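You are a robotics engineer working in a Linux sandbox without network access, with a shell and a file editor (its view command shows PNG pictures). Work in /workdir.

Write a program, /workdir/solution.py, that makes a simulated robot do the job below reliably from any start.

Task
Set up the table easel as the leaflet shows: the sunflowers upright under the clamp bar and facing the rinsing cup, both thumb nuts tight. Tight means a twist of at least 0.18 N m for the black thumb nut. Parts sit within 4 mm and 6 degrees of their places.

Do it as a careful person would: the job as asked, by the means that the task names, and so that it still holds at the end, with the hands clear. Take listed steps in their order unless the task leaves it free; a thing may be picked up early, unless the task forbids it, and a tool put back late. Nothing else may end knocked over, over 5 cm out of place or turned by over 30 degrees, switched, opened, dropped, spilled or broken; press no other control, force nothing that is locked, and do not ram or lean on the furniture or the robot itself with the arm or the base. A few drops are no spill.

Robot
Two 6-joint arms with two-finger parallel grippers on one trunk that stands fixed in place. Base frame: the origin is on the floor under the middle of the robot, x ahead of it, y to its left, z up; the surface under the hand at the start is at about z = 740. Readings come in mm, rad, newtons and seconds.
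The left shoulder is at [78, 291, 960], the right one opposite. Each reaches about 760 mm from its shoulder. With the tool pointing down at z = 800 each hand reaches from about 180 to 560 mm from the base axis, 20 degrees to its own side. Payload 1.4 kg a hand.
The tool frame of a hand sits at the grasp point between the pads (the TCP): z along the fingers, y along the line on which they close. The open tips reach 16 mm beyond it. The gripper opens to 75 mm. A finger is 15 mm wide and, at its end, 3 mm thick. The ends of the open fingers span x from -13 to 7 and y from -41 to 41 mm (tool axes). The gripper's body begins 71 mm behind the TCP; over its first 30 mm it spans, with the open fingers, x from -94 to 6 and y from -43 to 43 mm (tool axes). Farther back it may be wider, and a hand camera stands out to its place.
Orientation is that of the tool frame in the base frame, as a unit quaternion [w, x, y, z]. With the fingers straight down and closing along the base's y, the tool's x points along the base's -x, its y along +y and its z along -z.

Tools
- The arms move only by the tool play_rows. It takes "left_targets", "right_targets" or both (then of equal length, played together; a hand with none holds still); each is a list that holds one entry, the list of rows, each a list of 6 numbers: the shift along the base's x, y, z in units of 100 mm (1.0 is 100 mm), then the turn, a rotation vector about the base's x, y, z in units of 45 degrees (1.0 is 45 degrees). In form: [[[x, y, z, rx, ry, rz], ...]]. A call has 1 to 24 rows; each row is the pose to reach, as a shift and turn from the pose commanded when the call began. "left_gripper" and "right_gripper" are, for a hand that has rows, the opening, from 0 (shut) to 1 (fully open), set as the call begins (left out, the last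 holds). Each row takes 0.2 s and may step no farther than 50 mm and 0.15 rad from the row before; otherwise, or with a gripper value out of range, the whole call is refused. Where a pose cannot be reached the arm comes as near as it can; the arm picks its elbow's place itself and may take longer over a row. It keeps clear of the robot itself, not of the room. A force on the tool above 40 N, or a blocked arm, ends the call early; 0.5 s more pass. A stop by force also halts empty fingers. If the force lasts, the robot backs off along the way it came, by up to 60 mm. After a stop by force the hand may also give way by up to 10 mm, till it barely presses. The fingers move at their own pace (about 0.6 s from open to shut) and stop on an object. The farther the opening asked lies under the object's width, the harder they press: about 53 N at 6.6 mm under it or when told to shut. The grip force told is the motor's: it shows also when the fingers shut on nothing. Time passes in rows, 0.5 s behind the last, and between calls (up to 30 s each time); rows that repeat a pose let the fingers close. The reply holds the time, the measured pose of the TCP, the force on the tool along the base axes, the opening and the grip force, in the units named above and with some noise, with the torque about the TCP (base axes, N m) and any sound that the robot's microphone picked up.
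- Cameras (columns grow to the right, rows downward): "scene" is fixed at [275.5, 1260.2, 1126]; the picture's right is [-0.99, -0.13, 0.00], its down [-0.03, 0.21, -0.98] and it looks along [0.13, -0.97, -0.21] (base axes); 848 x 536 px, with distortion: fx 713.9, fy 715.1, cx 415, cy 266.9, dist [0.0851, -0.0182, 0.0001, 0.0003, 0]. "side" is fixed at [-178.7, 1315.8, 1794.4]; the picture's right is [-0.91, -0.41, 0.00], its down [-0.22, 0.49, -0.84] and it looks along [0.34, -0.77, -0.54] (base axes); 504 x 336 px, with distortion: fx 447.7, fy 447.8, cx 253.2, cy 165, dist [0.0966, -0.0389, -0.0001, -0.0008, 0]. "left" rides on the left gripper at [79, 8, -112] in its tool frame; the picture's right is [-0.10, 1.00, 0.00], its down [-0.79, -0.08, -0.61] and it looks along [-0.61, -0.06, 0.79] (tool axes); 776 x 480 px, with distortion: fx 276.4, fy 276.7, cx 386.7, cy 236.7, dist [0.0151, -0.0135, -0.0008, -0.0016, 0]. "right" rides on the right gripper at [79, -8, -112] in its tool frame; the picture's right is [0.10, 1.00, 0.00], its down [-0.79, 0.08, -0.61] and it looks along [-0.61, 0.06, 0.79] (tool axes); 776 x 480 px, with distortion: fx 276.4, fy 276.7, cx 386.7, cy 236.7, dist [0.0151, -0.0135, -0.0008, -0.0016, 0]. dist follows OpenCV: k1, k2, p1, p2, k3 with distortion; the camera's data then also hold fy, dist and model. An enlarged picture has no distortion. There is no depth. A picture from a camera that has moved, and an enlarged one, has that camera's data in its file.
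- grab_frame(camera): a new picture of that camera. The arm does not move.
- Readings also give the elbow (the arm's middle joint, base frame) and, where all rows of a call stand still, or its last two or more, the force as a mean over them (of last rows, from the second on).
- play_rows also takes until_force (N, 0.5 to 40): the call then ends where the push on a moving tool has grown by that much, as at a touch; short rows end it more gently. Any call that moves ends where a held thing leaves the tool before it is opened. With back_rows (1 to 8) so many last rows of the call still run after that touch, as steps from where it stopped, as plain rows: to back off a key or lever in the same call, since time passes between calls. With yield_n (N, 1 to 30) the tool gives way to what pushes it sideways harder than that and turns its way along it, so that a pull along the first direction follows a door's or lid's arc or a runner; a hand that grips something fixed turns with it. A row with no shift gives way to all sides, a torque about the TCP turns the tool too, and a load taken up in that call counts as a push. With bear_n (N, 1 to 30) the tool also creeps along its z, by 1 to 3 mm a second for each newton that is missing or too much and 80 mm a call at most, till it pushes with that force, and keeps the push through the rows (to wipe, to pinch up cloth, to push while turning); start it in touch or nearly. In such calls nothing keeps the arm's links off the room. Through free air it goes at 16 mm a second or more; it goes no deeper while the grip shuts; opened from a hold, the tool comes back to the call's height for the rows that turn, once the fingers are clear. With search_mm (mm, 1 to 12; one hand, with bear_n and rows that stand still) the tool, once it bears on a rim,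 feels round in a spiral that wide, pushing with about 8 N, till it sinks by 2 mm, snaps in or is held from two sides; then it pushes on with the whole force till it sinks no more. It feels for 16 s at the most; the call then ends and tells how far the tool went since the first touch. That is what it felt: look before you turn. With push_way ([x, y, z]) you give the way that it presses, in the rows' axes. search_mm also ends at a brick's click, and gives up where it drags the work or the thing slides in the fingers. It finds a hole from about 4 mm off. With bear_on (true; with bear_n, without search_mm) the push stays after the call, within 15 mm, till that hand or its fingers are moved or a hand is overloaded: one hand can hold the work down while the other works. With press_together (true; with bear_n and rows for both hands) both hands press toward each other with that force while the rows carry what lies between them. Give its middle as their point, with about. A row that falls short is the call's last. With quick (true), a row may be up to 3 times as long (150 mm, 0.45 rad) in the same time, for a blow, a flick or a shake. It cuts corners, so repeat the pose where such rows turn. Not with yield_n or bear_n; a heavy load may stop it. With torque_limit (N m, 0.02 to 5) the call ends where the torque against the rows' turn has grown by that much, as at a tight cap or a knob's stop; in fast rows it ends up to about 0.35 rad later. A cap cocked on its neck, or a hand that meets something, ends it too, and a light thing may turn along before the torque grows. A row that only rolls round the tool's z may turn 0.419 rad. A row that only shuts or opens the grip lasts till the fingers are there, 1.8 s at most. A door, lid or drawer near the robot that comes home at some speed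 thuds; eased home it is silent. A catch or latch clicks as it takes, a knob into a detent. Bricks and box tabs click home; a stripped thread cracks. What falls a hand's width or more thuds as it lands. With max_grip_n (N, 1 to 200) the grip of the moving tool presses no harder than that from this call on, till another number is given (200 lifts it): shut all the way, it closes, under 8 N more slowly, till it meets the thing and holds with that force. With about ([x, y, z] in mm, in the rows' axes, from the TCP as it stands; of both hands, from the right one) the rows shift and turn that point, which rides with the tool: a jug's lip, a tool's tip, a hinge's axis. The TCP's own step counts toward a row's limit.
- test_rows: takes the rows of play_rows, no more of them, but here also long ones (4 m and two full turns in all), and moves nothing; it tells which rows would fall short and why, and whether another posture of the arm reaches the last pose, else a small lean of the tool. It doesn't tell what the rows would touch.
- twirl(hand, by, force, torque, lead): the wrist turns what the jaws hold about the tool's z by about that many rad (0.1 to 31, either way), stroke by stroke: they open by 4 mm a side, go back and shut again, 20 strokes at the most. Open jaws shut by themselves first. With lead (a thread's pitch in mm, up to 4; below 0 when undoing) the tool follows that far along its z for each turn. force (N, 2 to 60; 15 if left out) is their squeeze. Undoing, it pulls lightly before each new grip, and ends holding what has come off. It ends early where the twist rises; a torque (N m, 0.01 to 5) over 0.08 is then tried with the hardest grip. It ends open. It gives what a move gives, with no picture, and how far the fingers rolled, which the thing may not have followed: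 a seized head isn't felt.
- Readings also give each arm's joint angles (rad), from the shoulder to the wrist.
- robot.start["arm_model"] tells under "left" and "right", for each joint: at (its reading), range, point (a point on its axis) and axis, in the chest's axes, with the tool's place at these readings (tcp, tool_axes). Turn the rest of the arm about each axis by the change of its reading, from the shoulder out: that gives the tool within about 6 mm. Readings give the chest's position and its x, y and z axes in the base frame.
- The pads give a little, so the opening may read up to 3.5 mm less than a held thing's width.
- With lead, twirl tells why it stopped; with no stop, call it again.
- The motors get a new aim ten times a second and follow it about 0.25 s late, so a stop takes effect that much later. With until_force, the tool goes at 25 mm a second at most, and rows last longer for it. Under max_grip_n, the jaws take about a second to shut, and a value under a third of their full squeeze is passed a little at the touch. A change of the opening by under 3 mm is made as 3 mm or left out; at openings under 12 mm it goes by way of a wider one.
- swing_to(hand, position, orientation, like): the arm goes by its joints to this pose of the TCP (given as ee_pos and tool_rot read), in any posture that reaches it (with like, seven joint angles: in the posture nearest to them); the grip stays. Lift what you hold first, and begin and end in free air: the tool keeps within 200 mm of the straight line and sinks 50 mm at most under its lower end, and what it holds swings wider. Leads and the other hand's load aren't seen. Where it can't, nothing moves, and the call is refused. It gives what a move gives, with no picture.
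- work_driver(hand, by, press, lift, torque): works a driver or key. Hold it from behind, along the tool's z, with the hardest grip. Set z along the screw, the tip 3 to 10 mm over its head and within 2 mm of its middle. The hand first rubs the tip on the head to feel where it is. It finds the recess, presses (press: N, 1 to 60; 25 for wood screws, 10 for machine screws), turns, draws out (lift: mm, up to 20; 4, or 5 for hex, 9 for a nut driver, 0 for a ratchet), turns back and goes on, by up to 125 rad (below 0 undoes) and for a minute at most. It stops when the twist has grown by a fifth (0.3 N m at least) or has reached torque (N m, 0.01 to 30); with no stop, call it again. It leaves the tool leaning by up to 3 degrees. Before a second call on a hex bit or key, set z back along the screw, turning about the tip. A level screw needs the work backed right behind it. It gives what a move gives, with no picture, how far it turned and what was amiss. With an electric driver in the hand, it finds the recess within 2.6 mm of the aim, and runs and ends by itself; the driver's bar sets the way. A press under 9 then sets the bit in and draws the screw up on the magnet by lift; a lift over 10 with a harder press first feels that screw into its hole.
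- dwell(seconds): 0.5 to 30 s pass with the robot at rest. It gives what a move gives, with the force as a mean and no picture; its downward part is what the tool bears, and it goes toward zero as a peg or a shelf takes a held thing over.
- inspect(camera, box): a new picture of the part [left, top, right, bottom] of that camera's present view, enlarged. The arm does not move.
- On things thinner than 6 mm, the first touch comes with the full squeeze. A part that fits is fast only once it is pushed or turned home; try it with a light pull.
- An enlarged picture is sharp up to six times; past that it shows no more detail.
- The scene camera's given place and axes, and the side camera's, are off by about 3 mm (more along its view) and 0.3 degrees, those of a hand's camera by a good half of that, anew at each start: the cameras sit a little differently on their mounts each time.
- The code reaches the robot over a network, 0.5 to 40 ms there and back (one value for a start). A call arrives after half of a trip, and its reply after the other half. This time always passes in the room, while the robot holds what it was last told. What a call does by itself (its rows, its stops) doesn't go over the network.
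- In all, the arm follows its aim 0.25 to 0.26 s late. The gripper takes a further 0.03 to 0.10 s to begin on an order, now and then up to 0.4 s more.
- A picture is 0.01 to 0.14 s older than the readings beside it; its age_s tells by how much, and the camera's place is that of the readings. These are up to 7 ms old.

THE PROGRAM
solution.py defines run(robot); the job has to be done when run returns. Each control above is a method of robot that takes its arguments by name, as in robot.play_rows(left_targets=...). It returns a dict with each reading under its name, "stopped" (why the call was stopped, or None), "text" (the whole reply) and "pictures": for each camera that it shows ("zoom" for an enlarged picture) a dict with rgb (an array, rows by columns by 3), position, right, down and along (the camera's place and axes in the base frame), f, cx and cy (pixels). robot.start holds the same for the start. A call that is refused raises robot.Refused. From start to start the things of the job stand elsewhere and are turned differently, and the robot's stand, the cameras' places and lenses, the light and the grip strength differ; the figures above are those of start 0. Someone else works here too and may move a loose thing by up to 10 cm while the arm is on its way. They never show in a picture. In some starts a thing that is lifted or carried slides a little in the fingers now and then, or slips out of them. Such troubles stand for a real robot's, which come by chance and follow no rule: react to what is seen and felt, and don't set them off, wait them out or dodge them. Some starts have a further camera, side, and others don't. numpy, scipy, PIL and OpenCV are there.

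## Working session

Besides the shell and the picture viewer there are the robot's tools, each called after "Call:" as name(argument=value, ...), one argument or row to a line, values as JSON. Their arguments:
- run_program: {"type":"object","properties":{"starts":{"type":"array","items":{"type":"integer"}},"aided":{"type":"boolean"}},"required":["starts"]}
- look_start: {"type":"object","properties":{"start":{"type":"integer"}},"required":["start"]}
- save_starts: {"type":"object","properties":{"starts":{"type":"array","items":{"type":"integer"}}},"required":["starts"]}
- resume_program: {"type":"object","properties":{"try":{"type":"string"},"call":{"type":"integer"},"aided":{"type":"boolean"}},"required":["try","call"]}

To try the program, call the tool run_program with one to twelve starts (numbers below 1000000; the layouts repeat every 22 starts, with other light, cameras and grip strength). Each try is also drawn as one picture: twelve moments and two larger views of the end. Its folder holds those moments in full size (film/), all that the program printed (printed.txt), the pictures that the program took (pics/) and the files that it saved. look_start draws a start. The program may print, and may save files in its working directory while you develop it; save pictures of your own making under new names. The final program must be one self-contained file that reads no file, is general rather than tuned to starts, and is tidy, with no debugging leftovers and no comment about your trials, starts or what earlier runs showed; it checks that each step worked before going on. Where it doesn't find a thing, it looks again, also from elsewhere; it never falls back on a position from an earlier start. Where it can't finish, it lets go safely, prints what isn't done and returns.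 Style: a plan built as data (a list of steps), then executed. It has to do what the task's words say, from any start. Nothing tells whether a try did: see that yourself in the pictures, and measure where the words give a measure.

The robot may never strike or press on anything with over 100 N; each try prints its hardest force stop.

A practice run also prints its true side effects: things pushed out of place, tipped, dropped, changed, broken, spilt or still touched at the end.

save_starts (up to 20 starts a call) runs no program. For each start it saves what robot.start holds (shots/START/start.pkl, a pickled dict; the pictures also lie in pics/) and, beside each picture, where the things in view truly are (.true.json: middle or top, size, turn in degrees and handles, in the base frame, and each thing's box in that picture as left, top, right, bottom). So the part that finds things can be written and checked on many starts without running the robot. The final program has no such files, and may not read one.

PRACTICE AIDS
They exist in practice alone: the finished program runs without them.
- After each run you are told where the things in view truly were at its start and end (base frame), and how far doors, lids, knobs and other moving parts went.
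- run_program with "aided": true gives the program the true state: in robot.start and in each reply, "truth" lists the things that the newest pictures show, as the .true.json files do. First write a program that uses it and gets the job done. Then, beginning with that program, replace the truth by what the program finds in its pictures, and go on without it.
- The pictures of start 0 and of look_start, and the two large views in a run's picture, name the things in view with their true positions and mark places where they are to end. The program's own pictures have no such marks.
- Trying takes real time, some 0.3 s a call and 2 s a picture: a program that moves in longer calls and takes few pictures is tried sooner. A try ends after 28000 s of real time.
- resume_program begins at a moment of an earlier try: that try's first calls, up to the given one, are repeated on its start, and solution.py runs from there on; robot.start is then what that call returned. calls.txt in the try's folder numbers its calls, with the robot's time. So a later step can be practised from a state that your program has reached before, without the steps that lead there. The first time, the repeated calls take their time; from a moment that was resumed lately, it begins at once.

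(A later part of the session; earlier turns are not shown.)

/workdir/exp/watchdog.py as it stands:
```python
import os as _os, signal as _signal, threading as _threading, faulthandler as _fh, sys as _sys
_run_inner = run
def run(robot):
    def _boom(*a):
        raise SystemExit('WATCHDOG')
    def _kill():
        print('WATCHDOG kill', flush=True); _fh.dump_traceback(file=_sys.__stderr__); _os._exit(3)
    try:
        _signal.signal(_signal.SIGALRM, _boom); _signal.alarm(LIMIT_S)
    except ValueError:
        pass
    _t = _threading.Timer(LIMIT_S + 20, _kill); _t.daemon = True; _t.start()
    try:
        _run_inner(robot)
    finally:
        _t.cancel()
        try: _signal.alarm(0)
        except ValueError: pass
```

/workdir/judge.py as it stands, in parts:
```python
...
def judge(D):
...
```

Call:
run_program(
  starts=[129,151,173,133,155,137,112,113,114,115,116,117],
)

```text
start 129: the program ran to its end; ended at 1127 s after 945 calls; force stops 0; side effects: none; picture: runs/047_start129/film.png
truly, at the start (base frame, mm): easel foot middle [429.0, -243.0, 760.0], turned 11.0 degrees; easel upright middle [447.0, -22.0, 747.0], turned -95.0 degrees; easel upright middle [485.0, 61.0, 747.0], turned -87.0 degrees; easel ledge middle [364.0, -522.0, 753.0], turned -85.0 degrees; sunflower canvas middle [649.0, -394.0, 811.0], turned -83.0 degrees; dark clamp bar middle [476.0, -449.0, 749.0], turned 87.0 degrees; easel head bar middle [610.0, -144.0, 747.0], turned -88.0 degrees; rinsing cup middle [646.0, 230.0, 765.0], turned -27.0 degrees; black thumb nut middle [347.0, 244.0, 747.0], turned 118.0 degrees; black thumb nut middle [373.0, 125.0, 747.0], turned 0.0 degrees
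truly, at the end (base frame, mm): easel foot middle [384.0, -67.0, 760.0], turned 89.0 degrees; easel upright middle [359.0, -7.0, 874.0], turned -91.0 degrees; easel upright middle [356.0, -126.0, 874.0], turned -91.0 degrees; easel ledge middle [369.0, -66.0, 819.0], turned 89.0 degrees; sunflower canvas middle [378.0, -66.0, 883.0], turned 89.0 degrees; dark clamp bar middle [369.0, -66.0, 949.0], turned 89.0 degrees; easel head bar middle [357.0, -66.0, 987.0], turned -91.0 degrees; rinsing cup middle [433.0, -68.0, 771.0], turned -149.0 degrees; black thumb nut middle [355.0, -126.0, 1001.0], turned 109.0 degrees; black thumb nut middle [358.0, -7.0, 1001.0], turned 48.0 degrees; black rim ring middle [420.0, 650.0, 748.0], turned -90.0 degrees
done | 0 setbacks []

start 151: the program ran to its end; ended at 1125 s after 969 calls; force stops 0; side effects: none; picture: runs/047_start151/film.png
truly, at the start (base frame, mm): easel foot middle [429.0, -243.0, 760.0], turned 11.0 degrees; easel upright middle [447.0, -22.0, 747.0], turned -95.0 degrees; easel upright middle [485.0, 61.0, 747.0], turned -87.0 degrees; easel ledge middle [364.0, -522.0, 753.0], turned -85.0 degrees; sunflower canvas middle [649.0, -394.0, 811.0], turned -83.0 degrees; dark clamp bar middle [476.0, -449.0, 749.0], turned 87.0 degrees; easel head bar middle [610.0, -144.0, 747.0], turned -88.0 degrees; rinsing cup middle [646.0, 230.0, 765.0], turned -27.0 degrees; black thumb nut middle [347.0, 244.0, 747.0], turned 118.0 degrees; black thumb nut middle [373.0, 125.0, 747.0], turned 0.0 degrees; black rim ring middle [420.0, 650.0, 748.0], turned -90.0 degrees; canvas block middle [649.0, -394.0, 749.0], turned -83.0 degrees
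truly, at the end (base frame, mm): easel foot middle [427.0, -193.0, 760.0], turned 39.0 degrees; easel upright middle [365.0, -211.0, 873.0], turned -141.0 degrees; easel upright middle [457.0, -136.0, 873.0], turned -141.0 degrees; easel ledge middle [418.0, -182.0, 819.0], turned 39.0 degrees; sunflower canvas middle [426.0, -189.0, 883.0], turned 39.0 degrees; dark clamp bar middle [419.0, -183.0, 949.0], turned 39.0 degrees; easel head bar middle [412.0, -175.0, 987.0], turned -141.0 degrees; rinsing cup middle [459.0, -231.0, 771.0], turned -121.0 degrees; black thumb nut middle [458.0, -136.0, 1001.0], turned 103.0 degrees; black thumb nut middle [366.0, -212.0, 1001.0], turned -84.0 degrees; black rim ring middle [420.0, 650.0, 748.0], turned -90.0 degrees
done | 0 setbacks []

start 173: the program ran to its end; ended at 1163 s after 942 calls; force stops 0; side effects: none; picture: runs/047_start173/film.png
truly, at the start (base frame, mm): easel foot middle [429.0, -243.0, 760.0], turned 11.0 degrees; easel upright middle [447.0, -22.0, 747.0], turned -95.0 degrees; easel upright middle [485.0, 61.0, 747.0], turned -87.0 degrees; easel ledge middle [364.0, -522.0, 753.0], turned -85.0 degrees; sunflower canvas middle [649.0, -394.0, 811.0], turned -83.0 degrees; dark clamp bar middle [476.0, -449.0, 749.0], turned 87.0 degrees; easel head bar middle [610.0, -144.0, 747.0], turned -88.0 degrees; rinsing cup middle [646.0, 230.0, 765.0], turned -27.0 degrees; black thumb nut middle [347.0, 244.0, 747.0], turned 118.0 degrees; black thumb nut middle [373.0, 125.0, 747.0], turned 0.0 degrees; black rim ring middle [420.0, 650.0, 748.0], turned -90.0 degrees; canvas block middle [649.0, -394.0, 749.0], turned -83.0 degrees
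truly, at the end (base frame, mm): easel foot middle [385.0, -56.0, 760.0], turned 89.0 degrees; easel upright middle [359.0, 4.0, 874.0], turned -90.0 degrees; easel upright middle [358.0, -115.0, 874.0], turned -90.0 degrees; easel ledge middle [370.0, -55.0, 819.0], turned 89.0 degrees; sunflower canvas middle [380.0, -55.0, 883.0], turned 89.0 degrees; dark clamp bar middle [370.0, -55.0, 949.0], turned 89.0 degrees; easel head bar middle [357.0, -55.0, 987.0], turned -90.0 degrees; rinsing cup middle [435.0, -57.0, 771.0], turned -142.0 degrees; black thumb nut middle [358.0, 4.0, 1001.0], turned 21.0 degrees; black thumb nut middle [357.0, -115.0, 1001.0], turned 26.0 degrees; black rim ring middle [420.0, 650.0, 748.0], turned -90.0 degrees
done | 1 setbacks ['stand the foot within reach: the foot has moved']

start 133: the program ran to its end; ended at 1119 s after 887 calls; force stops 0; side effects: none; picture: runs/047_start133/film.png
truly, at the start (base frame, mm): easel foot middle [450.0, -96.0, 760.0], turned 176.0 degrees; easel upright middle [411.0, 91.0, 747.0], turned -73.0 degrees; easel upright middle [411.0, 197.0, 747.0], turned -87.0 degrees; easel ledge middle [688.0, -363.0, 753.0], turned -62.0 degrees; sunflower canvas middle [538.0, -328.0, 811.0], turned -93.0 degrees; dark clamp bar middle [421.0, -351.0, 749.0], turned -119.0 degrees; easel head bar middle [527.0, 380.0, 747.0], turned -60.0 degrees; rinsing cup middle [598.0, 200.0, 765.0], turned 103.0 degrees; black thumb nut middle [317.0, 276.0, 747.0], turned 73.0 degrees; black thumb nut middle [639.0, -1.0, 747.0], turned -106.0 degrees; canvas block middle [538.0, -328.0, 749.0], turned -93.0 degrees
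truly, at the end (base frame, mm): easel foot middle [441.0, -102.0, 760.0], turned -152.0 degrees; easel upright middle [505.0, -96.0, 874.0], turned -152.0 degrees; easel upright middle [400.0, -151.0, 874.0], turned -152.0 degrees; easel ledge middle [448.0, -114.0, 819.0], turned -152.0 degrees; sunflower canvas middle [443.0, -103.0, 883.0], turned -153.0 degrees; dark clamp bar middle [447.0, -112.0, 949.0], turned -152.0 degrees; easel head bar middle [452.0, -123.0, 987.0], turned 27.0 degrees; rinsing cup middle [418.0, -58.0, 771.0], turned 45.0 degrees; black thumb nut middle [505.0, -95.0, 1001.0], turned 49.0 degrees; black thumb nut middle [399.0, -150.0, 1001.0], turned 176.0 degrees; black rim ring middle [370.0, 800.0, 748.0], turned -90.0 degrees; canvas block middle [535.0, -328.0, 749.0], turned -93.0 degrees
done | 0 setbacks []

start 155: the program ran to its end; ended at 1090 s after 879 calls; force stops 0; side effects: none; picture: runs/047_start155/film.png
truly, at the start (base frame, mm): easel foot middle [450.0, -96.0, 760.0], turned 176.0 degrees; easel upright middle [411.0, 91.0, 747.0], turned -73.0 degrees; easel upright middle [411.0, 197.0, 747.0], turned -87.0 degrees; easel ledge middle [688.0, -363.0, 753.0], turned -62.0 degrees; sunflower canvas middle [538.0, -328.0, 811.0], turned -93.0 degrees; dark clamp bar middle [421.0, -351.0, 749.0], turned -119.0 degrees; easel head bar middle [527.0, 380.0, 747.0], turned -60.0 degrees; rinsing cup middle [598.0, 200.0, 765.0], turned 103.0 degrees; black thumb nut middle [317.0, 276.0, 747.0], turned 73.0 degrees; black thumb nut middle [639.0, -1.0, 747.0], turned -106.0 degrees; canvas block middle [538.0, -328.0, 749.0], turned -93.0 degrees
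truly, at the end (base frame, mm): easel foot middle [434.0, -98.0, 760.0], turned -150.0 degrees; easel upright middle [497.0, -90.0, 874.0], turned -150.0 degrees; easel upright middle [394.0, -148.0, 874.0], turned -150.0 degrees; easel ledge middle [440.0, -110.0, 819.0], turned -151.0 degrees; sunflower canvas middle [436.0, -99.0, 883.0], turned -151.0 degrees; dark clamp bar middle [439.0, -108.0, 949.0], turned -151.0 degrees; easel head bar middle [445.0, -119.0, 987.0], turned -151.0 degrees; rinsing cup middle [409.0, -55.0, 771.0], turned 42.0 degrees; black thumb nut middle [497.0, -89.0, 1001.0], turned 57.0 degrees; black thumb nut middle [393.0, -147.0, 1001.0], turned -120.0 degrees; black rim ring middle [370.0, 800.0, 748.0], turned -90.0 degrees; canvas block middle [534.0, -328.0, 749.0], turned -93.0 degrees
done | 1 setbacks ['slide the ledge down the uprights: the ledge is not where it was expected']

start 137: the program ran to its end; ended at 1033 s after 848 calls; force stops 0; side effects: none; picture: runs/047_start137/film.png
truly, at the start (base frame, mm): easel foot middle [441.0, -90.0, 760.0], turned 174.0 degrees; easel upright middle [433.0, 66.0, 747.0], turned -102.0 degrees; easel upright middle [511.0, 156.0, 747.0], turned -83.0 degrees; easel ledge middle [312.0, -341.0, 753.0], turned 86.0 degrees; sunflower canvas middle [583.0, -333.0, 811.0], turned -113.0 degrees; dark clamp bar middle [433.0, -291.0, 749.0], turned 118.0 degrees; easel head bar middle [416.0, 250.0, 747.0], turned 19.0 degrees; rinsing cup middle [566.0, 329.0, 765.0], turned 174.0 degrees; black thumb nut middle [317.0, 393.0, 747.0], turned 122.0 degrees; black thumb nut middle [283.0, 308.0, 747.0], turned 92.0 degrees; canvas block middle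 [583.0, -333.0, 749.0], turned -113.0 degrees
truly, at the end (base frame, mm): easel foot middle [455.0, -97.0, 760.0], turned 179.0 degrees; easel upright middle [395.0, -121.0, 873.0], turned 179.0 degrees; easel upright middle [514.0, -123.0, 873.0], turned 179.0 degrees; easel ledge middle [455.0, -111.0, 819.0], turned 179.0 degrees; sunflower canvas middle [456.0, -99.0, 883.0], turned 179.0 degrees; dark clamp bar middle [454.0, -109.0, 949.0], turned 179.0 degrees; easel head bar middle [454.0, -122.0, 987.0], turned -1.0 degrees; rinsing cup middle [456.0, -47.0, 771.0], turned 86.0 degrees; black thumb nut middle [395.0, -120.0, 1001.0], turned 7.0 degrees; black thumb nut middle [514.0, -122.0, 1001.0], turned 26.0 degrees; black rim ring middle [370.0, 800.0, 748.0], turned -90.0 degrees
done | 0 setbacks []

start 112: the program ran to its end; ended at 975 s after 825 calls; force stops 0; side effects: none; picture: runs/047_start112/film.png
truly, at the start (base frame, mm): easel foot middle [522.0, 47.0, 760.0], turned 175.0 degrees; easel upright middle [490.0, 182.0, 747.0], turned -94.0 degrees; easel upright middle [490.0, 280.0, 747.0], turned -92.0 degrees; easel ledge middle [354.0, -253.0, 753.0], turned -95.0 degrees; sunflower canvas middle [609.0, -300.0, 811.0], turned -123.0 degrees; dark clamp bar middle [467.0, -321.0, 749.0], turned 86.0 degrees; easel head bar middle [497.0, 490.0, 747.0], turned 162.0 degrees; rinsing cup middle [364.0, 381.0, 765.0], turned 77.0 degrees; black thumb nut middle [708.0, 233.0, 747.0], turned 80.0 degrees; black thumb nut middle [321.0, 201.0, 747.0], turned 146.0 degrees
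truly, at the end (base frame, mm): easel foot middle [430.0, -4.0, 760.0], turned -91.0 degrees; easel upright middle [453.0, -64.0, 874.0], turned -91.0 degrees; easel upright middle [456.0, 56.0, 873.0], turned -91.0 degrees; easel ledge middle [444.0, -4.0, 819.0], turned -91.0 degrees; sunflower canvas middle [432.0, -3.0, 883.0], turned -92.0 degrees; dark clamp bar middle [442.0, -3.0, 949.0], turned -92.0 degrees; easel head bar middle [452.0, -3.0, 987.0], turned 88.0 degrees; rinsing cup middle [381.0, -3.0, 771.0], turned 32.0 degrees; black thumb nut middle [451.0, -63.0, 1001.0], turned 163.0 degrees; black thumb nut middle [455.0, 56.0, 1001.0], turned -160.0 degrees
done | 0 setbacks []

start 113: the program ran to its end; ended at 1075 s after 924 calls; force stops 0; side effects: none; picture: runs/047_start113/film.png
truly, at the start (base frame, mm): easel foot middle [549.0, -142.0, 760.0], turned -48.0 degrees; easel upright middle [543.0, 31.0, 747.0], turned -90.0 degrees; easel upright middle [499.0, 85.0, 747.0], turned -90.0 degrees; easel ledge middle [480.0, -529.0, 753.0], turned -94.0 degrees; sunflower canvas middle [611.0, -476.0, 811.0], turned -116.0 degrees; dark clamp bar middle [416.0, -352.0, 749.0], turned -168.0 degrees; easel head bar middle [561.0, 183.0, 747.0], turned -178.0 degrees; rinsing cup middle [527.0, 308.0, 765.0], turned 27.0 degrees; black thumb nut middle [375.0, -91.0, 747.0], turned -25.0 degrees; black thumb nut middle [345.0, 158.0, 747.0], turned -137.0 degrees; black rim ring middle [420.0, 700.0, 748.0], turned -90.0 degrees; canvas block middle [611.0, -476.0, 749.0], turned -116.0 degrees
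truly, at the end (base frame, mm): easel foot middle [481.0, -187.0, 760.0], turned -164.0 degrees; easel upright middle [430.0, -226.0, 874.0], turned -164.0 degrees; easel upright middle [544.0, -194.0, 874.0], turned -164.0 degrees; easel ledge middle [484.0, -200.0, 819.0], turned -164.0 degrees; sunflower canvas middle [481.0, -189.0, 883.0], turned -164.0 degrees; dark clamp bar middle [484.0, -198.0, 949.0], turned -164.0 degrees; easel head bar middle [487.0, -210.0, 987.0], turned -164.0 degrees; rinsing cup middle [467.0, -139.0, 771.0], turned -50.0 degrees; black thumb nut middle [430.0, -225.0, 1001.0], turned 49.0 degrees; black thumb nut middle [544.0, -193.0, 1001.0], turned -156.0 degrees; black rim ring middle [420.0, 700.0, 748.0], turned -90.0 degrees
done | 0 setbacks []

start 114: the program ran to its end; ended at 1154 s after 987 calls; force stops 0; side effects: none; picture: runs/047_start114/film.png
truly, at the start (base frame, mm): easel foot middle [559.0, -167.0, 760.0], turned -106.0 degrees; easel upright middle [489.0, 2.0, 747.0], turned -92.0 degrees; easel upright middle [539.0, 78.0, 747.0], turned -102.0 degrees; easel ledge middle [379.0, -381.0, 753.0], turned -78.0 degrees; sunflower canvas middle [651.0, -453.0, 811.0], turned -98.0 degrees; dark clamp bar middle [513.0, -417.0, 749.0], turned 60.0 degrees; easel head bar middle [445.0, 159.0, 747.0], turned -170.0 degrees; rinsing cup middle [444.0, 244.0, 765.0], turned 6.0 degrees; black thumb nut middle [396.0, -126.0, 747.0], turned -47.0 degrees; black thumb nut middle [634.0, 346.0, 747.0], turned 92.0 degrees; black rim ring middle [420.0, 700.0, 748.0], turned -90.0 degrees
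truly, at the end (base frame, mm): easel foot middle [497.0, -214.0, 760.0], turned -148.0 degrees; easel upright middle [561.0, -203.0, 874.0], turned -148.0 degrees; easel upright middle [460.0, -266.0, 874.0], turned -148.0 degrees; easel ledge middle [504.0, -225.0, 819.0], turned -148.0 degrees; sunflower canvas middle [500.0, -215.0, 883.0], turned -148.0 degrees; dark clamp bar middle [504.0, -224.0, 949.0], turned -148.0 degrees; easel head bar middle [509.0, -234.0, 987.0], turned -148.0 degrees; rinsing cup middle [471.0, -172.0, 771.0], turned -65.0 degrees; black thumb nut middle [560.0, -202.0, 1001.0], turned -49.0 degrees; black thumb nut middle [459.0, -265.0, 1001.0], turned -3.0 degrees; black rim ring middle [420.0, 700.0, 748.0], turned -90.0 degrees
done | 3 setbacks ['put the first upright into the foot: the post slipped out of the fingers', 'slide the ledge down the uprights: the ledge slipped out of the fingers']

start 115: the program ran to its end; ended at 1060 s after 861 calls; force stops 0; side effects: none; picture: runs/047_start115/film.png
truly, at the start (base frame, mm): easel foot middle [441.0, -90.0, 760.0], turned 174.0 degrees; easel upright middle [433.0, 66.0, 747.0], turned -102.0 degrees; easel upright middle [511.0, 156.0, 747.0], turned -83.0 degrees; easel ledge middle [312.0, -341.0, 753.0], turned 86.0 degrees; sunflower canvas middle [583.0, -333.0, 811.0], turned -113.0 degrees; dark clamp bar middle [433.0, -291.0, 749.0], turned 118.0 degrees; easel head bar middle [416.0, 250.0, 747.0], turned 19.0 degrees; rinsing cup middle [566.0, 329.0, 765.0], turned 174.0 degrees; black thumb nut middle [317.0, 393.0, 747.0], turned 122.0 degrees; black thumb nut middle [283.0, 308.0, 747.0], turned 92.0 degrees; canvas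 block middle [583.0, -333.0, 749.0], turned -113.0 degrees
truly, at the end (base frame, mm): easel foot middle [448.0, -88.0, 760.0], turned 179.0 degrees; easel upright middle [387.0, -111.0, 874.0], turned 179.0 degrees; easel upright middle [507.0, -113.0, 874.0], turned 179.0 degrees; easel ledge middle [447.0, -101.0, 819.0], turned 179.0 degrees; sunflower canvas middle [449.0, -89.0, 883.0], turned 179.0 degrees; dark clamp bar middle [447.0, -99.0, 949.0], turned 179.0 degrees; easel head bar middle [447.0, -110.0, 987.0], turned -1.0 degrees; rinsing cup middle [448.0, -37.0, 771.0], turned 86.0 degrees; black thumb nut middle [388.0, -109.0, 1001.0], turned 0.0 degrees; black thumb nut middle [507.0, -112.0, 1001.0], turned 45.0 degrees; black rim ring middle [370.0, 800.0, 748.0], turned -90.0 degrees
done | 1 setbacks ['tighten the second thumb nut: the nut is not where it was expected']

start 116: the program ran to its end; ended at 1114 s after 874 calls; force stops 0; side effects: none; picture: runs/047_start116/film.png
truly, at the start (base frame, mm): easel foot middle [407.0, -172.0, 760.0], turned -22.0 degrees; easel upright middle [473.0, 11.0, 747.0], turned -92.0 degrees; easel upright middle [448.0, 62.0, 747.0], turned -91.0 degrees; easel ledge middle [308.0, -459.0, 753.0], turned 86.0 degrees; sunflower canvas middle [537.0, -454.0, 811.0], turned -78.0 degrees; dark clamp bar middle [402.0, -418.0, 749.0], turned -104.0 degrees; easel head bar middle [421.0, 210.0, 747.0], turned -66.0 degrees; rinsing cup middle [550.0, 174.0, 765.0], turned -88.0 degrees; black thumb nut middle [503.0, 344.0, 747.0], turned 130.0 degrees; black thumb nut middle [293.0, 180.0, 747.0], turned 170.0 degrees; canvas block middle [537.0, -454.0, 749.0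], turned -78.0 degrees
truly, at the end (base frame, mm): easel foot middle [465.0, -170.0, 760.0], turned 44.0 degrees; easel upright middle [491.0, -111.0, 873.0], turned -136.0 degrees; easel upright middle [405.0, -194.0, 873.0], turned -136.0 degrees; easel ledge middle [456.0, -160.0, 819.0], turned 44.0 degrees; sunflower canvas middle [462.0, -168.0, 883.0], turned 44.0 degrees; dark clamp bar middle [457.0, -162.0, 949.0], turned 44.0 degrees; easel head bar middle [449.0, -154.0, 987.0], turned -136.0 degrees; rinsing cup middle [500.0, -206.0, 771.0], turned -42.0 degrees; black thumb nut middle [492.0, -112.0, 1001.0], turned -54.0 degrees; black thumb nut middle [406.0, -194.0, 1001.0], turned 123.0 degrees; black rim ring middle [370.0, 700.0, 748.0], turned -90.0 degrees; canvas block middle [534.0, -455.0, 749.0], turned -78.0 degrees
done | 0 setbacks []

start 117: the program ran to its end; ended at 1020 s after 832 calls; force stops 0; side effects: none; picture: runs/047_start117/film.png
truly, at the start (base frame, mm): easel foot middle [534.0, -44.0, 760.0], turned -110.0 degrees; easel upright middle [508.0, 127.0, 747.0], turned -86.0 degrees; easel upright middle [449.0, 192.0, 747.0], turned -89.0 degrees; easel ledge middle [325.0, -395.0, 753.0], turned 80.0 degrees; sunflower canvas middle [607.0, -353.0, 811.0], turned -57.0 degrees; dark clamp bar middle [447.0, -470.0, 749.0], turned -77.0 degrees; easel head bar middle [368.0, 252.0, 747.0], turned 174.0 degrees; rinsing cup middle [598.0, 353.0, 765.0], turned -53.0 degrees; black thumb nut middle [415.0, 409.0, 747.0], turned 63.0 degrees; black thumb nut middle [389.0, 331.0, 747.0], turned 50.0 degrees
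truly, at the end (base frame, mm): easel foot middle [381.0, -18.0, 760.0], turned 92.0 degrees; easel upright middle [355.0, 41.0, 874.0], turned -88.0 degrees; easel upright middle [359.0, -78.0, 874.0], turned -88.0 degrees; easel ledge middle [368.0, -18.0, 819.0], turned 92.0 degrees; sunflower canvas middle [380.0, -17.0, 883.0], turned 92.0 degrees; dark clamp bar middle [370.0, -18.0, 949.0], turned 92.0 degrees; easel head bar middle [358.0, -19.0, 987.0], turned 93.0 degrees; rinsing cup middle [432.0, -17.0, 771.0], turned -109.0 degrees; black thumb nut middle [356.0, 41.0, 1001.0], turned 67.0 degrees; black thumb nut middle [360.0, -78.0, 1001.0], turned -71.0 degrees; black rim ring middle [370.0, 800.0, 748.0], turned -90.0 degrees
done | 0 setbacks []
```

```bash
cd /workdir; cat judge.py | head -40; for s in 129 151 173 133 155 137 112 113 114 115 116 117; do echo "== $s"; grep -h "shove\|drawn tight\|^[a-z ]*: the\|^[a-z ]*: can\|BUG\|STOPPED" runs/047_start$s/log.txt | cut -c1-190; done
```

```text
import numpy as np, sys
# per start: foot, post, post, ledge, canvas, clamp, head, cup, nut, nut as (x, y, z, turn)
def judge(D):
    for s, rows in D.items():
        r = np.array(rows, float); f = r[0]; a = np.radians(f[3])
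        R = np.array([[np.cos(a), -np.sin(a)], [np.sin(a), np.cos(a)]])
        loc = np.column_stack([(r[:, :2] - f[:2]) @ R + (0, -25), r[:, 2]])
        names = 'foot post post ledge canvas clamp head cup nut nut'.split()
        want = dict(foot=(0,-25,760), post=(60,0,873.3), ledge=(0,-11,819), canvas=(0,-21,882.2), clamp=(0,-12,949.2), head=(0,0,987), cup=(0,-75,771), nut=(60,0,1001))
        out = []
        for n, p, row in zip(names, loc, r):
            if n in ('post', 'nut'): p = p * (np.sign(p[0]), 1, 1)
            d = np.linalg.norm(p - want[n]); period = 180 if n in ('post', 'head') else 360
            t = 0 if n in ('cup', 'nut') else abs((row[3] - f[3] + period / 2) % period - period / 2)
            out.append((d, t, n, np.round(p - want[n], 1)))
        w = max(out, key=lambda o: o[0])
        print(s, 'worst shift %.1f (%s %s)' % (w[0], w[2], w[3]), 'worst turn %.0f' % max(o[1] for o in out), ' canvas', out[4][3])
D = {
72:[(446,-176,760,-23),(511,-177,874,-24),(402,-129,874,157),(452,-163,819,-24),(447,-171,883,-24),(452,-164,949,-24),(456,-153,987,-24),(427,-222,771,0),(511,-176,1001,0),(402,-129,1001,0)],
73:[(430,-92,760,-30),(390,-41,874,-30),(495,-101,874,-30),(437,-80,819,-30),(431,-90,883,-30),(436,-82,949,-30),(442,-72,987,149),(406,-136,771,0),(390,-42,1001,0),(494,-102,1001,0)],
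74:[(443,11,760,81),(428,74,873,-99),(409,-44,873,-99),(429,13,819,81),(440,10,883,81),(431,13,949,81),(419,15,987,-99),(491,2,771,0),(429,74,1001,0),(410,-44,1001,0)],
75:[(389,-16,760,86),(361,-74,874,-94),(369,45,874,86),(375,-15,819,86),(387,-15,882,86),(378,-15,949,86),(366,-14,987,-93),(438,-19,771,0),(370,45,1001,0),(362,-74,1001,0)],
76:[(452,20,760,-107),(458,-44,874,-107),(492,70,874,-106),(465,16,819,-107),(454,21,883,-107),(463,17,949,-107),(474,13,987,73),(404,34,771,0),(491,70,1001,0),(457,-44,1001,0)],
77:[(463,-68,760,166),(399,-77,874,166),(515,-106,874,166),(459,-81,819,166),(463,-70,883,166),(460,-79,949,166),(456,-90,987,166),(475,-20,771,0),(399,-76,1001,0),(515,-105,1001,0)],
78:[(391,-2,760,90),(366,58,874,-90),(365,-61,874,-90),(377,-1,819,90),(385,-1,883,90),(377,-2,949,90),(364,-2,987,-90),(441,-3,771,0),(365,58,1001,0),(364,-61,1001,0)],
79:[(419,-161,760,-47),(478,-188,874,-47),(396,-101,874,-47),(429,-151,819,-47),(420,-159,883,-47),(428,-153,949,-47),(436,-145,987,133),(383,-194,771,0),(396,-101,1001,0),(477,-188,1001,0)],
80:[(373,-25,760,90),(349,34,874,-90),(348,-85,874,-90),(359,-25,819,90),(371,-25,883,90),(362,-25,949,90),(350,-25,987,-89),(423,-26,771,0),(350,-85,1001,0),(350,34,1001,0)],
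81:[(454,-267,760,46),(478,-208,874,-134),(395,-294,874,-134),(444,-258,819,46),(454,-265,882,46),(446,-260,948,46),(438,-252,987,46),(490,-302,771,0),(479,-209,1001,0),(397,-295,1001,0)],
82:[(374,63,760,-75),(382,127,874,-75),(413,11,874,-75),(387,66,819,-75),(376,63,883,-75),(385,66,949,-75),(396,68,987,105),(326,50,771,0),(412,11,1001,0),(381,126,1001,0)],
83:[(480,-196,760,-163),(545,-202,874,-162),(431,-237,874,-163),(484,-209,819,-163),(482,-198,883,-163),(484,-208,949,-163),(487,-219,987,17),(466,-149,771,0),(431,-236,1001,0),(544,-201,1001,0)],
}
if __name__ == '__main__': judge(D)
== 129
[360 388s 637r] shove <PUSH right from [ 648. -206.  753.] to [ 619. -209.  753.] z [ 0.6 -0.1 -0.8] end ([ 592. -144.  740.] 80)>
A thumb nut is drawn tight with 0.31 N m.
A thumb nut is drawn tight with 0.36 N m.
== 151
[36 46s 205r] shove <PUSH right from [575. -67. 753.] to [633. -66. 753.] z [ 0.5  0.4 -0.8] end ([ 630. -144.  740.] 68)>
A thumb nut is drawn tight with 0.41 N m.
A thumb nut is drawn tight with 0.34 N m.
== 173
stand the foot within reach: the foot has moved
[358 422s 710r] shove <PUSH right from [ 644. -213.  753.] to [ 615. -216.  753.] z [ 0.6 -0.1 -0.8] end ([ 588. -151.  740.] 80)>
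A thumb nut is drawn tight with 0.30 N m.
A thumb nut is drawn tight with 0.34 N m.
== 133
A thumb nut is drawn tight with 0.31 N m.
A thumb nut is drawn tight with 0.34 N m.
== 155
slide the ledge down the uprights: the ledge is not where it was expected
A thumb nut is drawn tight with 0.31 N m.
A thumb nut is drawn tight with 0.35 N m.
== 137
A thumb nut is drawn tight with 0.32 N m.
A thumb nut is drawn tight with 0.30 N m.
== 112
A thumb nut is drawn tight with 0.31 N m.
A thumb nut is drawn tight with 0.35 N m.
== 113
A thumb nut is drawn tight with 0.40 N m.
A thumb nut is drawn tight with 0.31 N m.
== 114
   STOPPED stopped in row 5 (left hand): the held thing left the tool; the commanded pose is now the measured one | aim [-37.  56.  61.  55.   6.  35.] is [-37.  57.  62.  54.   6.  35.] raw
put the first upright into the foot: the post slipped out of the fingers
   STOPPED stopped in row 6 (right hand): the held thing left the tool; the commanded pose is now the measured one | aim [  5.   0. 106.  60. -42.  31.] is [-27.  42.  89.  61.   8. -30.] ra
slide the ledge down the uprights: the ledge slipped out of the fingers
   STOPPED stopped in row 6 (right hand): the held thing left the tool; the commanded pose is now the measured one | aim [ 24.  11.  66.  24.  -4. -15.] is [ 48.  46.  65.  21. -24. -34.] ra
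put the head bar on the studs: the head slipped out of the fingers
A thumb nut is drawn tight with 0.36 N m.
A thumb nut is drawn tight with 0.43 N m.
== 115
A thumb nut is drawn tight with 0.32 N m.
tighten the second thumb nut: the nut is not where it was expected
A thumb nut is drawn tight with 0.32 N m.
== 116
A thumb nut is drawn tight with 0.34 N m.
A thumb nut is drawn tight with 0.30 N m.
== 117
A thumb nut is drawn tight with 0.35 N m.
A thumb nut is drawn tight with 0.32 N m.
```

```bash
cd /workdir; cat > judge3.py <<'E'
from judge import judge
judge({
129:[(384,-67,760,89),(359,-7,874,-91),(356,-126,874,-91),(369,-66,819,89),(378,-66,883,89),(369,-66,949,89),(357,-66,987,-91),(433,-68,771,0),(355,-126,1001,0),(358,-7,1001,0)],
151:[(427,-193,760,39),(365,-211,873,-141),(457,-136,873,-141),(418,-182,819,39),(426,-189,883,39),(419,-183,949,39),(412,-175,987,-141),(459,-231,771,0),(458,-136,1001,0),(366,-212,1001,0)],
173:[(385,-56,760,89),(359,4,874,-90),(358,-115,874,-90),(370,-55,819,89),(380,-55,883,89),(370,-55,949,89),(357,-55,987,-90),(435,-57,771,0),(358,4,1001,0),(357,-115,1001,0)],
133:[(441,-102,760,-152),(505,-96,874,-152),(400,-151,874,-152),(448,-114,819,-152),(443,-103,883,-153),(447,-112,949,-152),(452,-123,987,27),(418,-58,771,0),(505,-95,1001,0),(399,-150,1001,0)],
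155:[(434,-98,760,-150),(497,-90,874,-150),(394,-148,874,-150),(440,-110,819,-151),(436,-99,883,-151),(439,-108,949,-151),(445,-119,987,-151),(409,-55,771,0),(497,-89,1001,0),(393,-147,1001,0)],
137:[(455,-97,760,179),(395,-121,873,179),(514,-123,873,179),(455,-111,819,179),(456,-99,883,179),(454,-109,949,179),(454,-122,987,-1),(456,-47,771,0),(395,-120,1001,0),(514,-122,1001,0)],
112:[(430,-4,760,-91),(453,-64,874,-91),(456,56,873,-91),(444,-4,819,-91),(432,-3,883,-92),(442,-3,949,-92),(452,-3,987,88),(381,-3,771,0),(451,-63,1001,0),(455,56,1001,0)],
113:[(481,-187,760,-164),(430,-226,874,-164),(544,-194,874,-164),(484,-200,819,-164),(481,-189,883,-164),(484,-198,949,-164),(487,-210,987,-164),(467,-139,771,0),(430,-225,1001,0),(544,-193,1001,0)],
114:[(497,-214,760,-148),(561,-203,874,-148),(460,-266,874,-148),(504,-225,819,-148),(500,-215,883,-148),(504,-224,949,-148),(509,-234,987,-148),(471,-172,771,0),(560,-202,1001,0),(459,-265,1001,0)],
115:[(448,-88,760,179),(387,-111,874,179),(507,-113,874,179),(447,-101,819,179),(449,-89,883,179),(447,-99,949,179),(447,-110,987,-1),(448,-37,771,0),(388,-109,1001,0),(507,-112,1001,0)],
116:[(465,-170,760,44),(491,-111,873,-136),(405,-194,873,-136),(456,-160,819,44),(462,-168,883,44),(457,-162,949,44),(449,-154,987,-136),(500,-206,771,0),(492,-112,1001,0),(406,-194,1001,0)],
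117:[(381,-18,760,92),(355,41,874,-88),(359,-78,874,-88),(368,-18,819,92),(380,-17,883,92),(370,-18,949,92),(358,-19,987,93),(432,-17,771,0),(356,41,1001,0),(360,-78,1001,0)]})
E
python3 judge3.py
```

```text
129 worst shift 3.0 (nut [-0.5  3.   0. ]) worst turn 0  canvas [0.9 2.  0.8]
151 worst shift 1.9 (canvas [ 1.7 -0.3  0.8]) worst turn 0  canvas [ 1.7 -0.3  0.8]
173 worst shift 3.1 (nut [-0.5  3.   0. ]) worst turn 1  canvas [0.9 1.  0.8]
133 worst shift 2.7 (canvas [-1.3 -2.2  0.8]) worst turn 1  canvas [-1.3 -2.2  0.8]
155 worst shift 3.1 (nut [ 0.  -3.1  0. ]) worst turn 1  canvas [-1.2 -2.1  0.8]
137 worst shift 2.4 (canvas [-1.  -2.   0.8]) worst turn 0  canvas [-1.  -2.   0.8]
112 worst shift 3.3 (head [-1.4 -3.   0. ]) worst turn 1  canvas [-1.  -2.   0.8]
113 worst shift 2.6 (nut [-0.5 -2.5  0. ]) worst turn 0  canvas [ 0.6 -2.1  0.8]
114 worst shift 2.7 (canvas [-2.  -1.6  0.8]) worst turn 0  canvas [-2.  -1.6  0.8]
115 worst shift 3.3 (canvas [-1.  -3.   0.8]) worst turn 0  canvas [-1.  -3.   0.8]
116 worst shift 2.4 (head [-0.4 -2.4  0. ]) worst turn 0  canvas [-0.8 -0.5  0.8]
117 worst shift 3.3 (canvas [ 1.  -3.   0.8]) worst turn 1  canvas [ 1.  -3.   0.8]
```

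View /workdir/runs/047_start114/film.png

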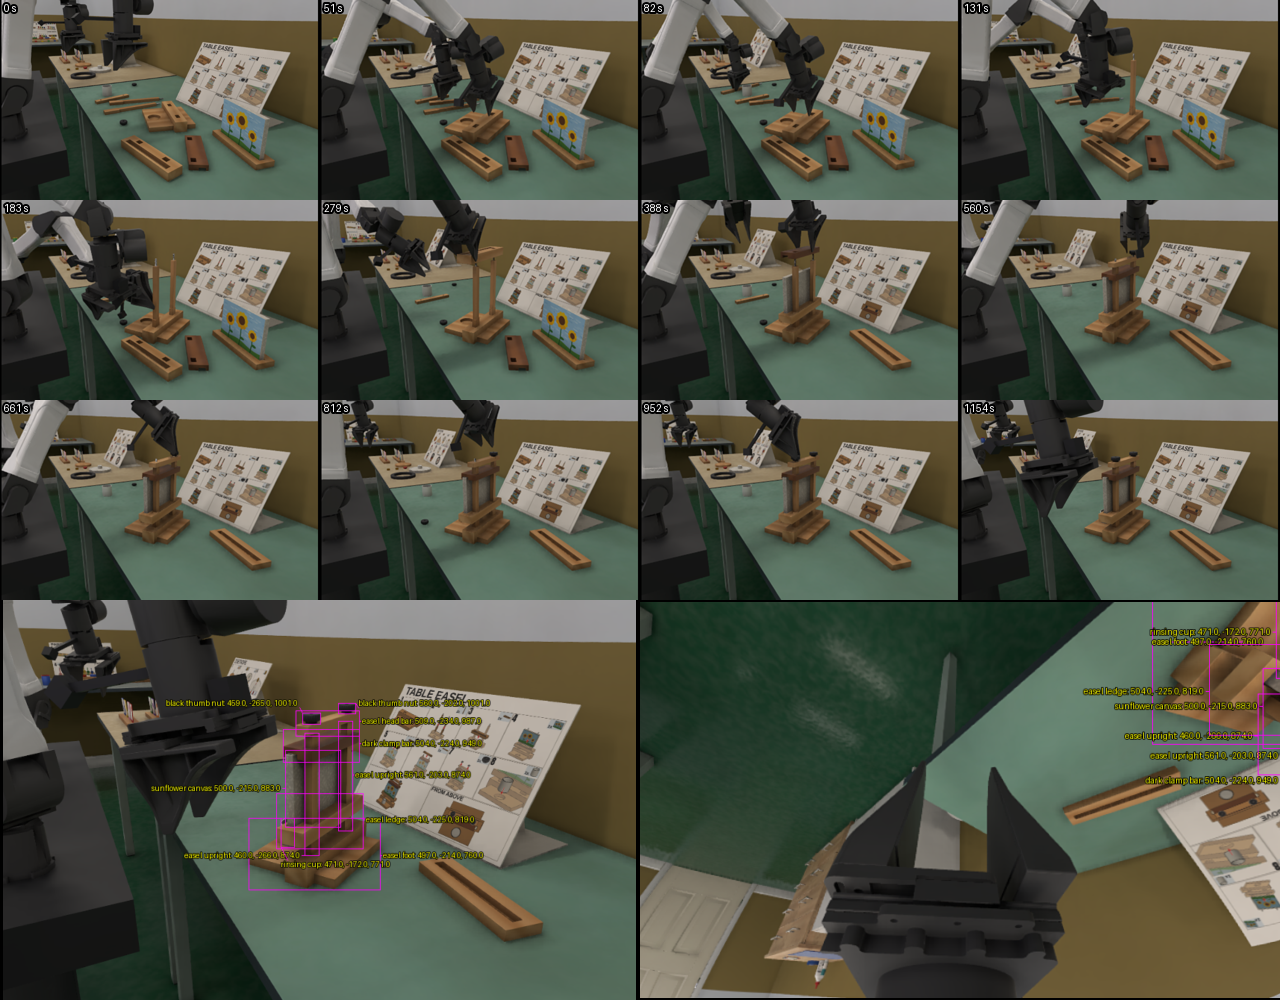

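```bash
cd /workdir; python3 build.py 0 src/*.py; cat build.py; wc solution.py; awk 'length>120' solution.py; python3 -m pyflakes solution.py 2>&1 | head; grep -n "open(\|pickle\|truth\|imwrite\|TODO\|debug\|print(" solution.py; sed -n 1,175p solution.py
```

```text
import sys, glob
def build(parts, limit, out='/workdir/solution.py'):
    txt=''
    for p in parts:
        txt+=open(p).read().rstrip('\n')+'\n\n\n'
    if limit: txt+=f'LIMIT_S = {limit}\n'+open('/workdir/exp/watchdog.py').read()
    open(out,'w').write(txt.rstrip('\n')+'\n')
    compile(txt,out,'exec')
if __name__=='__main__':
    build(sys.argv[2:], int(sys.argv[1]))
  2981  19060 154024 solution.py
python3.13: No module named pyflakes
2370:    def open(self, hand, width):
2379:        self.open(hand, self.grips[hand].width)
2720:            hands.open(hand, hold.width)
2725:                print(f"A thumb nut is drawn tight with {twist:.2f} N m.")
2785:            print(f"{text}: {trouble}")
2945:                    hands.open(hand, world.opening[hand])
2979:            print("Not done: " + "; ".join(step.text for step in PLAN[done:]))
2981:    print("The easel is set up.")
"""Sets up the table easel: uprights, ledge, canvas, clamp bar, head bar, thumb nuts and rinsing cup.

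The steps are listed in PLAN, at the end of the file. The parts are found by their colours and outlines, and then
followed by fitting their edges to pictures; the same fits correct the arms' and the cameras' errors. Each part is
set over its place by sight, eased down by feel and looked at once more after it is let go of.
Lengths are in millimetres, angles in radians, and poses are 4 x 4 matrices in the base frame unless said otherwise.
"""
import copy
import math
from collections import namedtuple

import cv2
import numpy as np
from scipy.ndimage import maximum_filter1d
from scipy.spatial import ConvexHull
from scipy.spatial.transform import Rotation

# ---------------------------------------------------------------- geometry

EX, EY, EZ = np.eye(3)
DEG = math.pi / 180
TABLE = 740.0


def unit(v):
    v = np.asarray(v, float)
    return v / np.linalg.norm(v, axis=-1, keepdims=True)


def wrap(a):
    return (a + math.pi) % (2 * math.pi) - math.pi


def rot(v):
    return cv2.Rodrigues(np.asarray(v, float))[0]


def rotvec(R):
    return Rotation.from_matrix(R).as_rotvec()


def skew(v):
    return np.cross(np.eye(3), v)


def pose(p=(0, 0, 0), R=None):
    T = np.eye(4)
    T[:3, 3] = p
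    if R is not None:
        T[:3, :3] = R
    return T


def flat_pose(x, y, yaw, z=TABLE):
    return pose((x, y, z), rot(EZ * yaw))


def inv(T):
    return pose(-T[:3, :3].T @ T[:3, 3], T[:3, :3].T)


def apply(T, P):
    return np.asarray(P, float) @ T[..., :3, :3].swapaxes(-1, -2) + (T[:3, 3] if T.ndim == 2 else T[:, None, :3, 3])


def shifted(T, d):
    return pose(d) @ T


def turned(T, v, about):
    R = rot(v)
    return pose(about + R @ (T[:3, 3] - about), R @ T[:3, :3])


def yaw_of(T):
    return math.atan2(T[1, 0], T[0, 0])


def gap(A, B):
    """Shift and turn (base axes) that lead from pose A to pose B."""
    return B[:3, 3] - A[:3, 3], rotvec(B[:3, :3] @ A[:3, :3].T)


def between(A, B, s):
    d, r = gap(A, B)
    return pose(A[:3, 3] + s * d, rot(s * r) @ A[:3, :3])


def tool_axes(heading, lean):
    """Fingers down, leaning by `lean` so that they point toward `heading`; the camera trails."""
    return rot(EZ * heading) @ rot(-EY * lean) @ np.diag([-1.0, 1.0, -1.0])


# ---------------------------------------------------------------- kinematics

SIDE = {"left": 1.0, "right": -1.0}
OTHER = {"left": "right", "right": "left"}
UPPER, FORE, FORE_RISE, WRIST, HAND = 264.0, 245.0, 60.0, 74.0, np.array([44.0, 0.0, 166.3])
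FLIP = np.diag([-1.0, 1.0, -1.0])
Q_LOW = np.array([-2.5, -1.536, 0.035, -1.536, -1.536, -2.059])
Q_HIGH = np.array([2.5, 2.059, 3.054, 1.536, 1.536, 2.059])


def arm_base(hand):
    return np.array([60.0, 300.0 * SIDE[hand], 960.0])


def joints_of(hand, reading):
    """The seven joint readings as six angles that turn the same way on both arms."""
    s = SIDE[hand]
    r = reading
    return np.array([-s * r[0], r[1], r[3], r[4], s * (r[5] - math.pi / 2), s * r[6]])


def chain(hand, q):
    """Points and axes of the six joints, and the tool's pose, for one posture or an array of them."""
    q = np.asarray(q, float)
    angles = np.stack([q[..., 0], q[..., 1], q[..., 1] + q[..., 2] - math.pi / 2,
                       q[..., 1:4].sum(-1) - math.pi, q[..., 4], q[..., 5]])[..., None]
    c, s = np.cos(angles), np.sin(angles)
    out, side = c[0] * EX + s[0] * EY, c[0] * EY - s[0] * EX
    p1 = arm_base(hand) + 0 * out
    p2 = p1 + 20.0 * out
    p3 = p2 + UPPER * (s[1] * out + c[1] * EZ)
    p4 = p3 + FORE * (c[2] * out - s[2] * EZ) + FORE_RISE * (s[2] * out + c[2] * EZ)
    wx, wz = c[3] * out - s[3] * EZ, s[3] * out + c[3] * EZ
    p5 = p4 - WRIST * wz
    by, bz = c[4] * side + s[4] * wz, c[4] * wz - s[4] * side
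    T = np.zeros(q.shape[:-1] + (4, 4))
    T[..., :3, :3] = np.stack([-c[5] * wx - s[5] * by, c[5] * by - s[5] * wx, -bz], -1)
    T[..., :3, 3], T[..., 3, 3] = p5 + T[..., :3, :3] @ HAND, 1.0
    return np.stack([p1, p2, p3, p4, p5, p5], -2), np.stack([EZ + 0 * out, side, side, side, wx, bz], -2), T


def forward(hand, q):
    return chain(hand, q)[2]


def inverse(hand, T):
    """Joint angles (elbow up) for one tool pose or an array of them; out of reach the elbow is straight."""
    R = T[..., :3, :3]
    w = T[..., :3, 3] - R @ HAND - arm_base(hand)
    a = np.arctan2(w[..., 1], w[..., 0])
    ca, sa, M = np.cos(a)[..., None], np.sin(a)[..., None], R @ FLIP
    m0, m1 = ca * M[..., 0, :] + sa * M[..., 1, :], ca * M[..., 1, :] - sa * M[..., 0, :]
    pitch = np.arctan2(m0[..., 2], M[..., 2, 2])
    r = np.hypot(w[..., 0], w[..., 1]) - 20.0 + WRIST * np.sin(pitch)
    h = w[..., 2] + WRIST * np.cos(pitch)
    fore = math.hypot(FORE, FORE_RISE)
    k = np.clip((r * r + h * h - UPPER ** 2 - fore ** 2) / (2 * UPPER * fore), -1, 1)
    bend = np.arccos(k)
    q2 = np.arctan2(r, h) - np.arctan2(fore * np.sin(bend), UPPER + fore * k)
    q3 = bend + math.atan2(FORE_RISE, FORE)
    return np.stack([a, q2, q3, wrap(pitch + math.pi - q2 - q3), np.arcsin(np.clip(-m1[..., 2], -1, 1)),
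                     np.arctan2(m1[..., 0], m1[..., 1])], -1)


def slack(q):
    """How far (rad) a posture is from its nearest limit, a straight elbow or a folded wrist."""
    limits = np.minimum(q - Q_LOW, Q_HIGH - q).min(-1)
    return np.minimum(limits, np.minimum((q[..., 2] - 0.42) * 0.5, (1.4 - np.abs(q[..., 4])) * 0.7))


# ---------------------------------------------------------------- shapes of the parts

OUTER, RIM = 0, 1
BEVEL = 0.15


class Solid:
    """A convex body, kept as its corners and its bounding planes."""

    def __init__(self, corners):
        self.corners = np.asarray(corners, float)
        planes = ConvexHull(self.corners).equations
```

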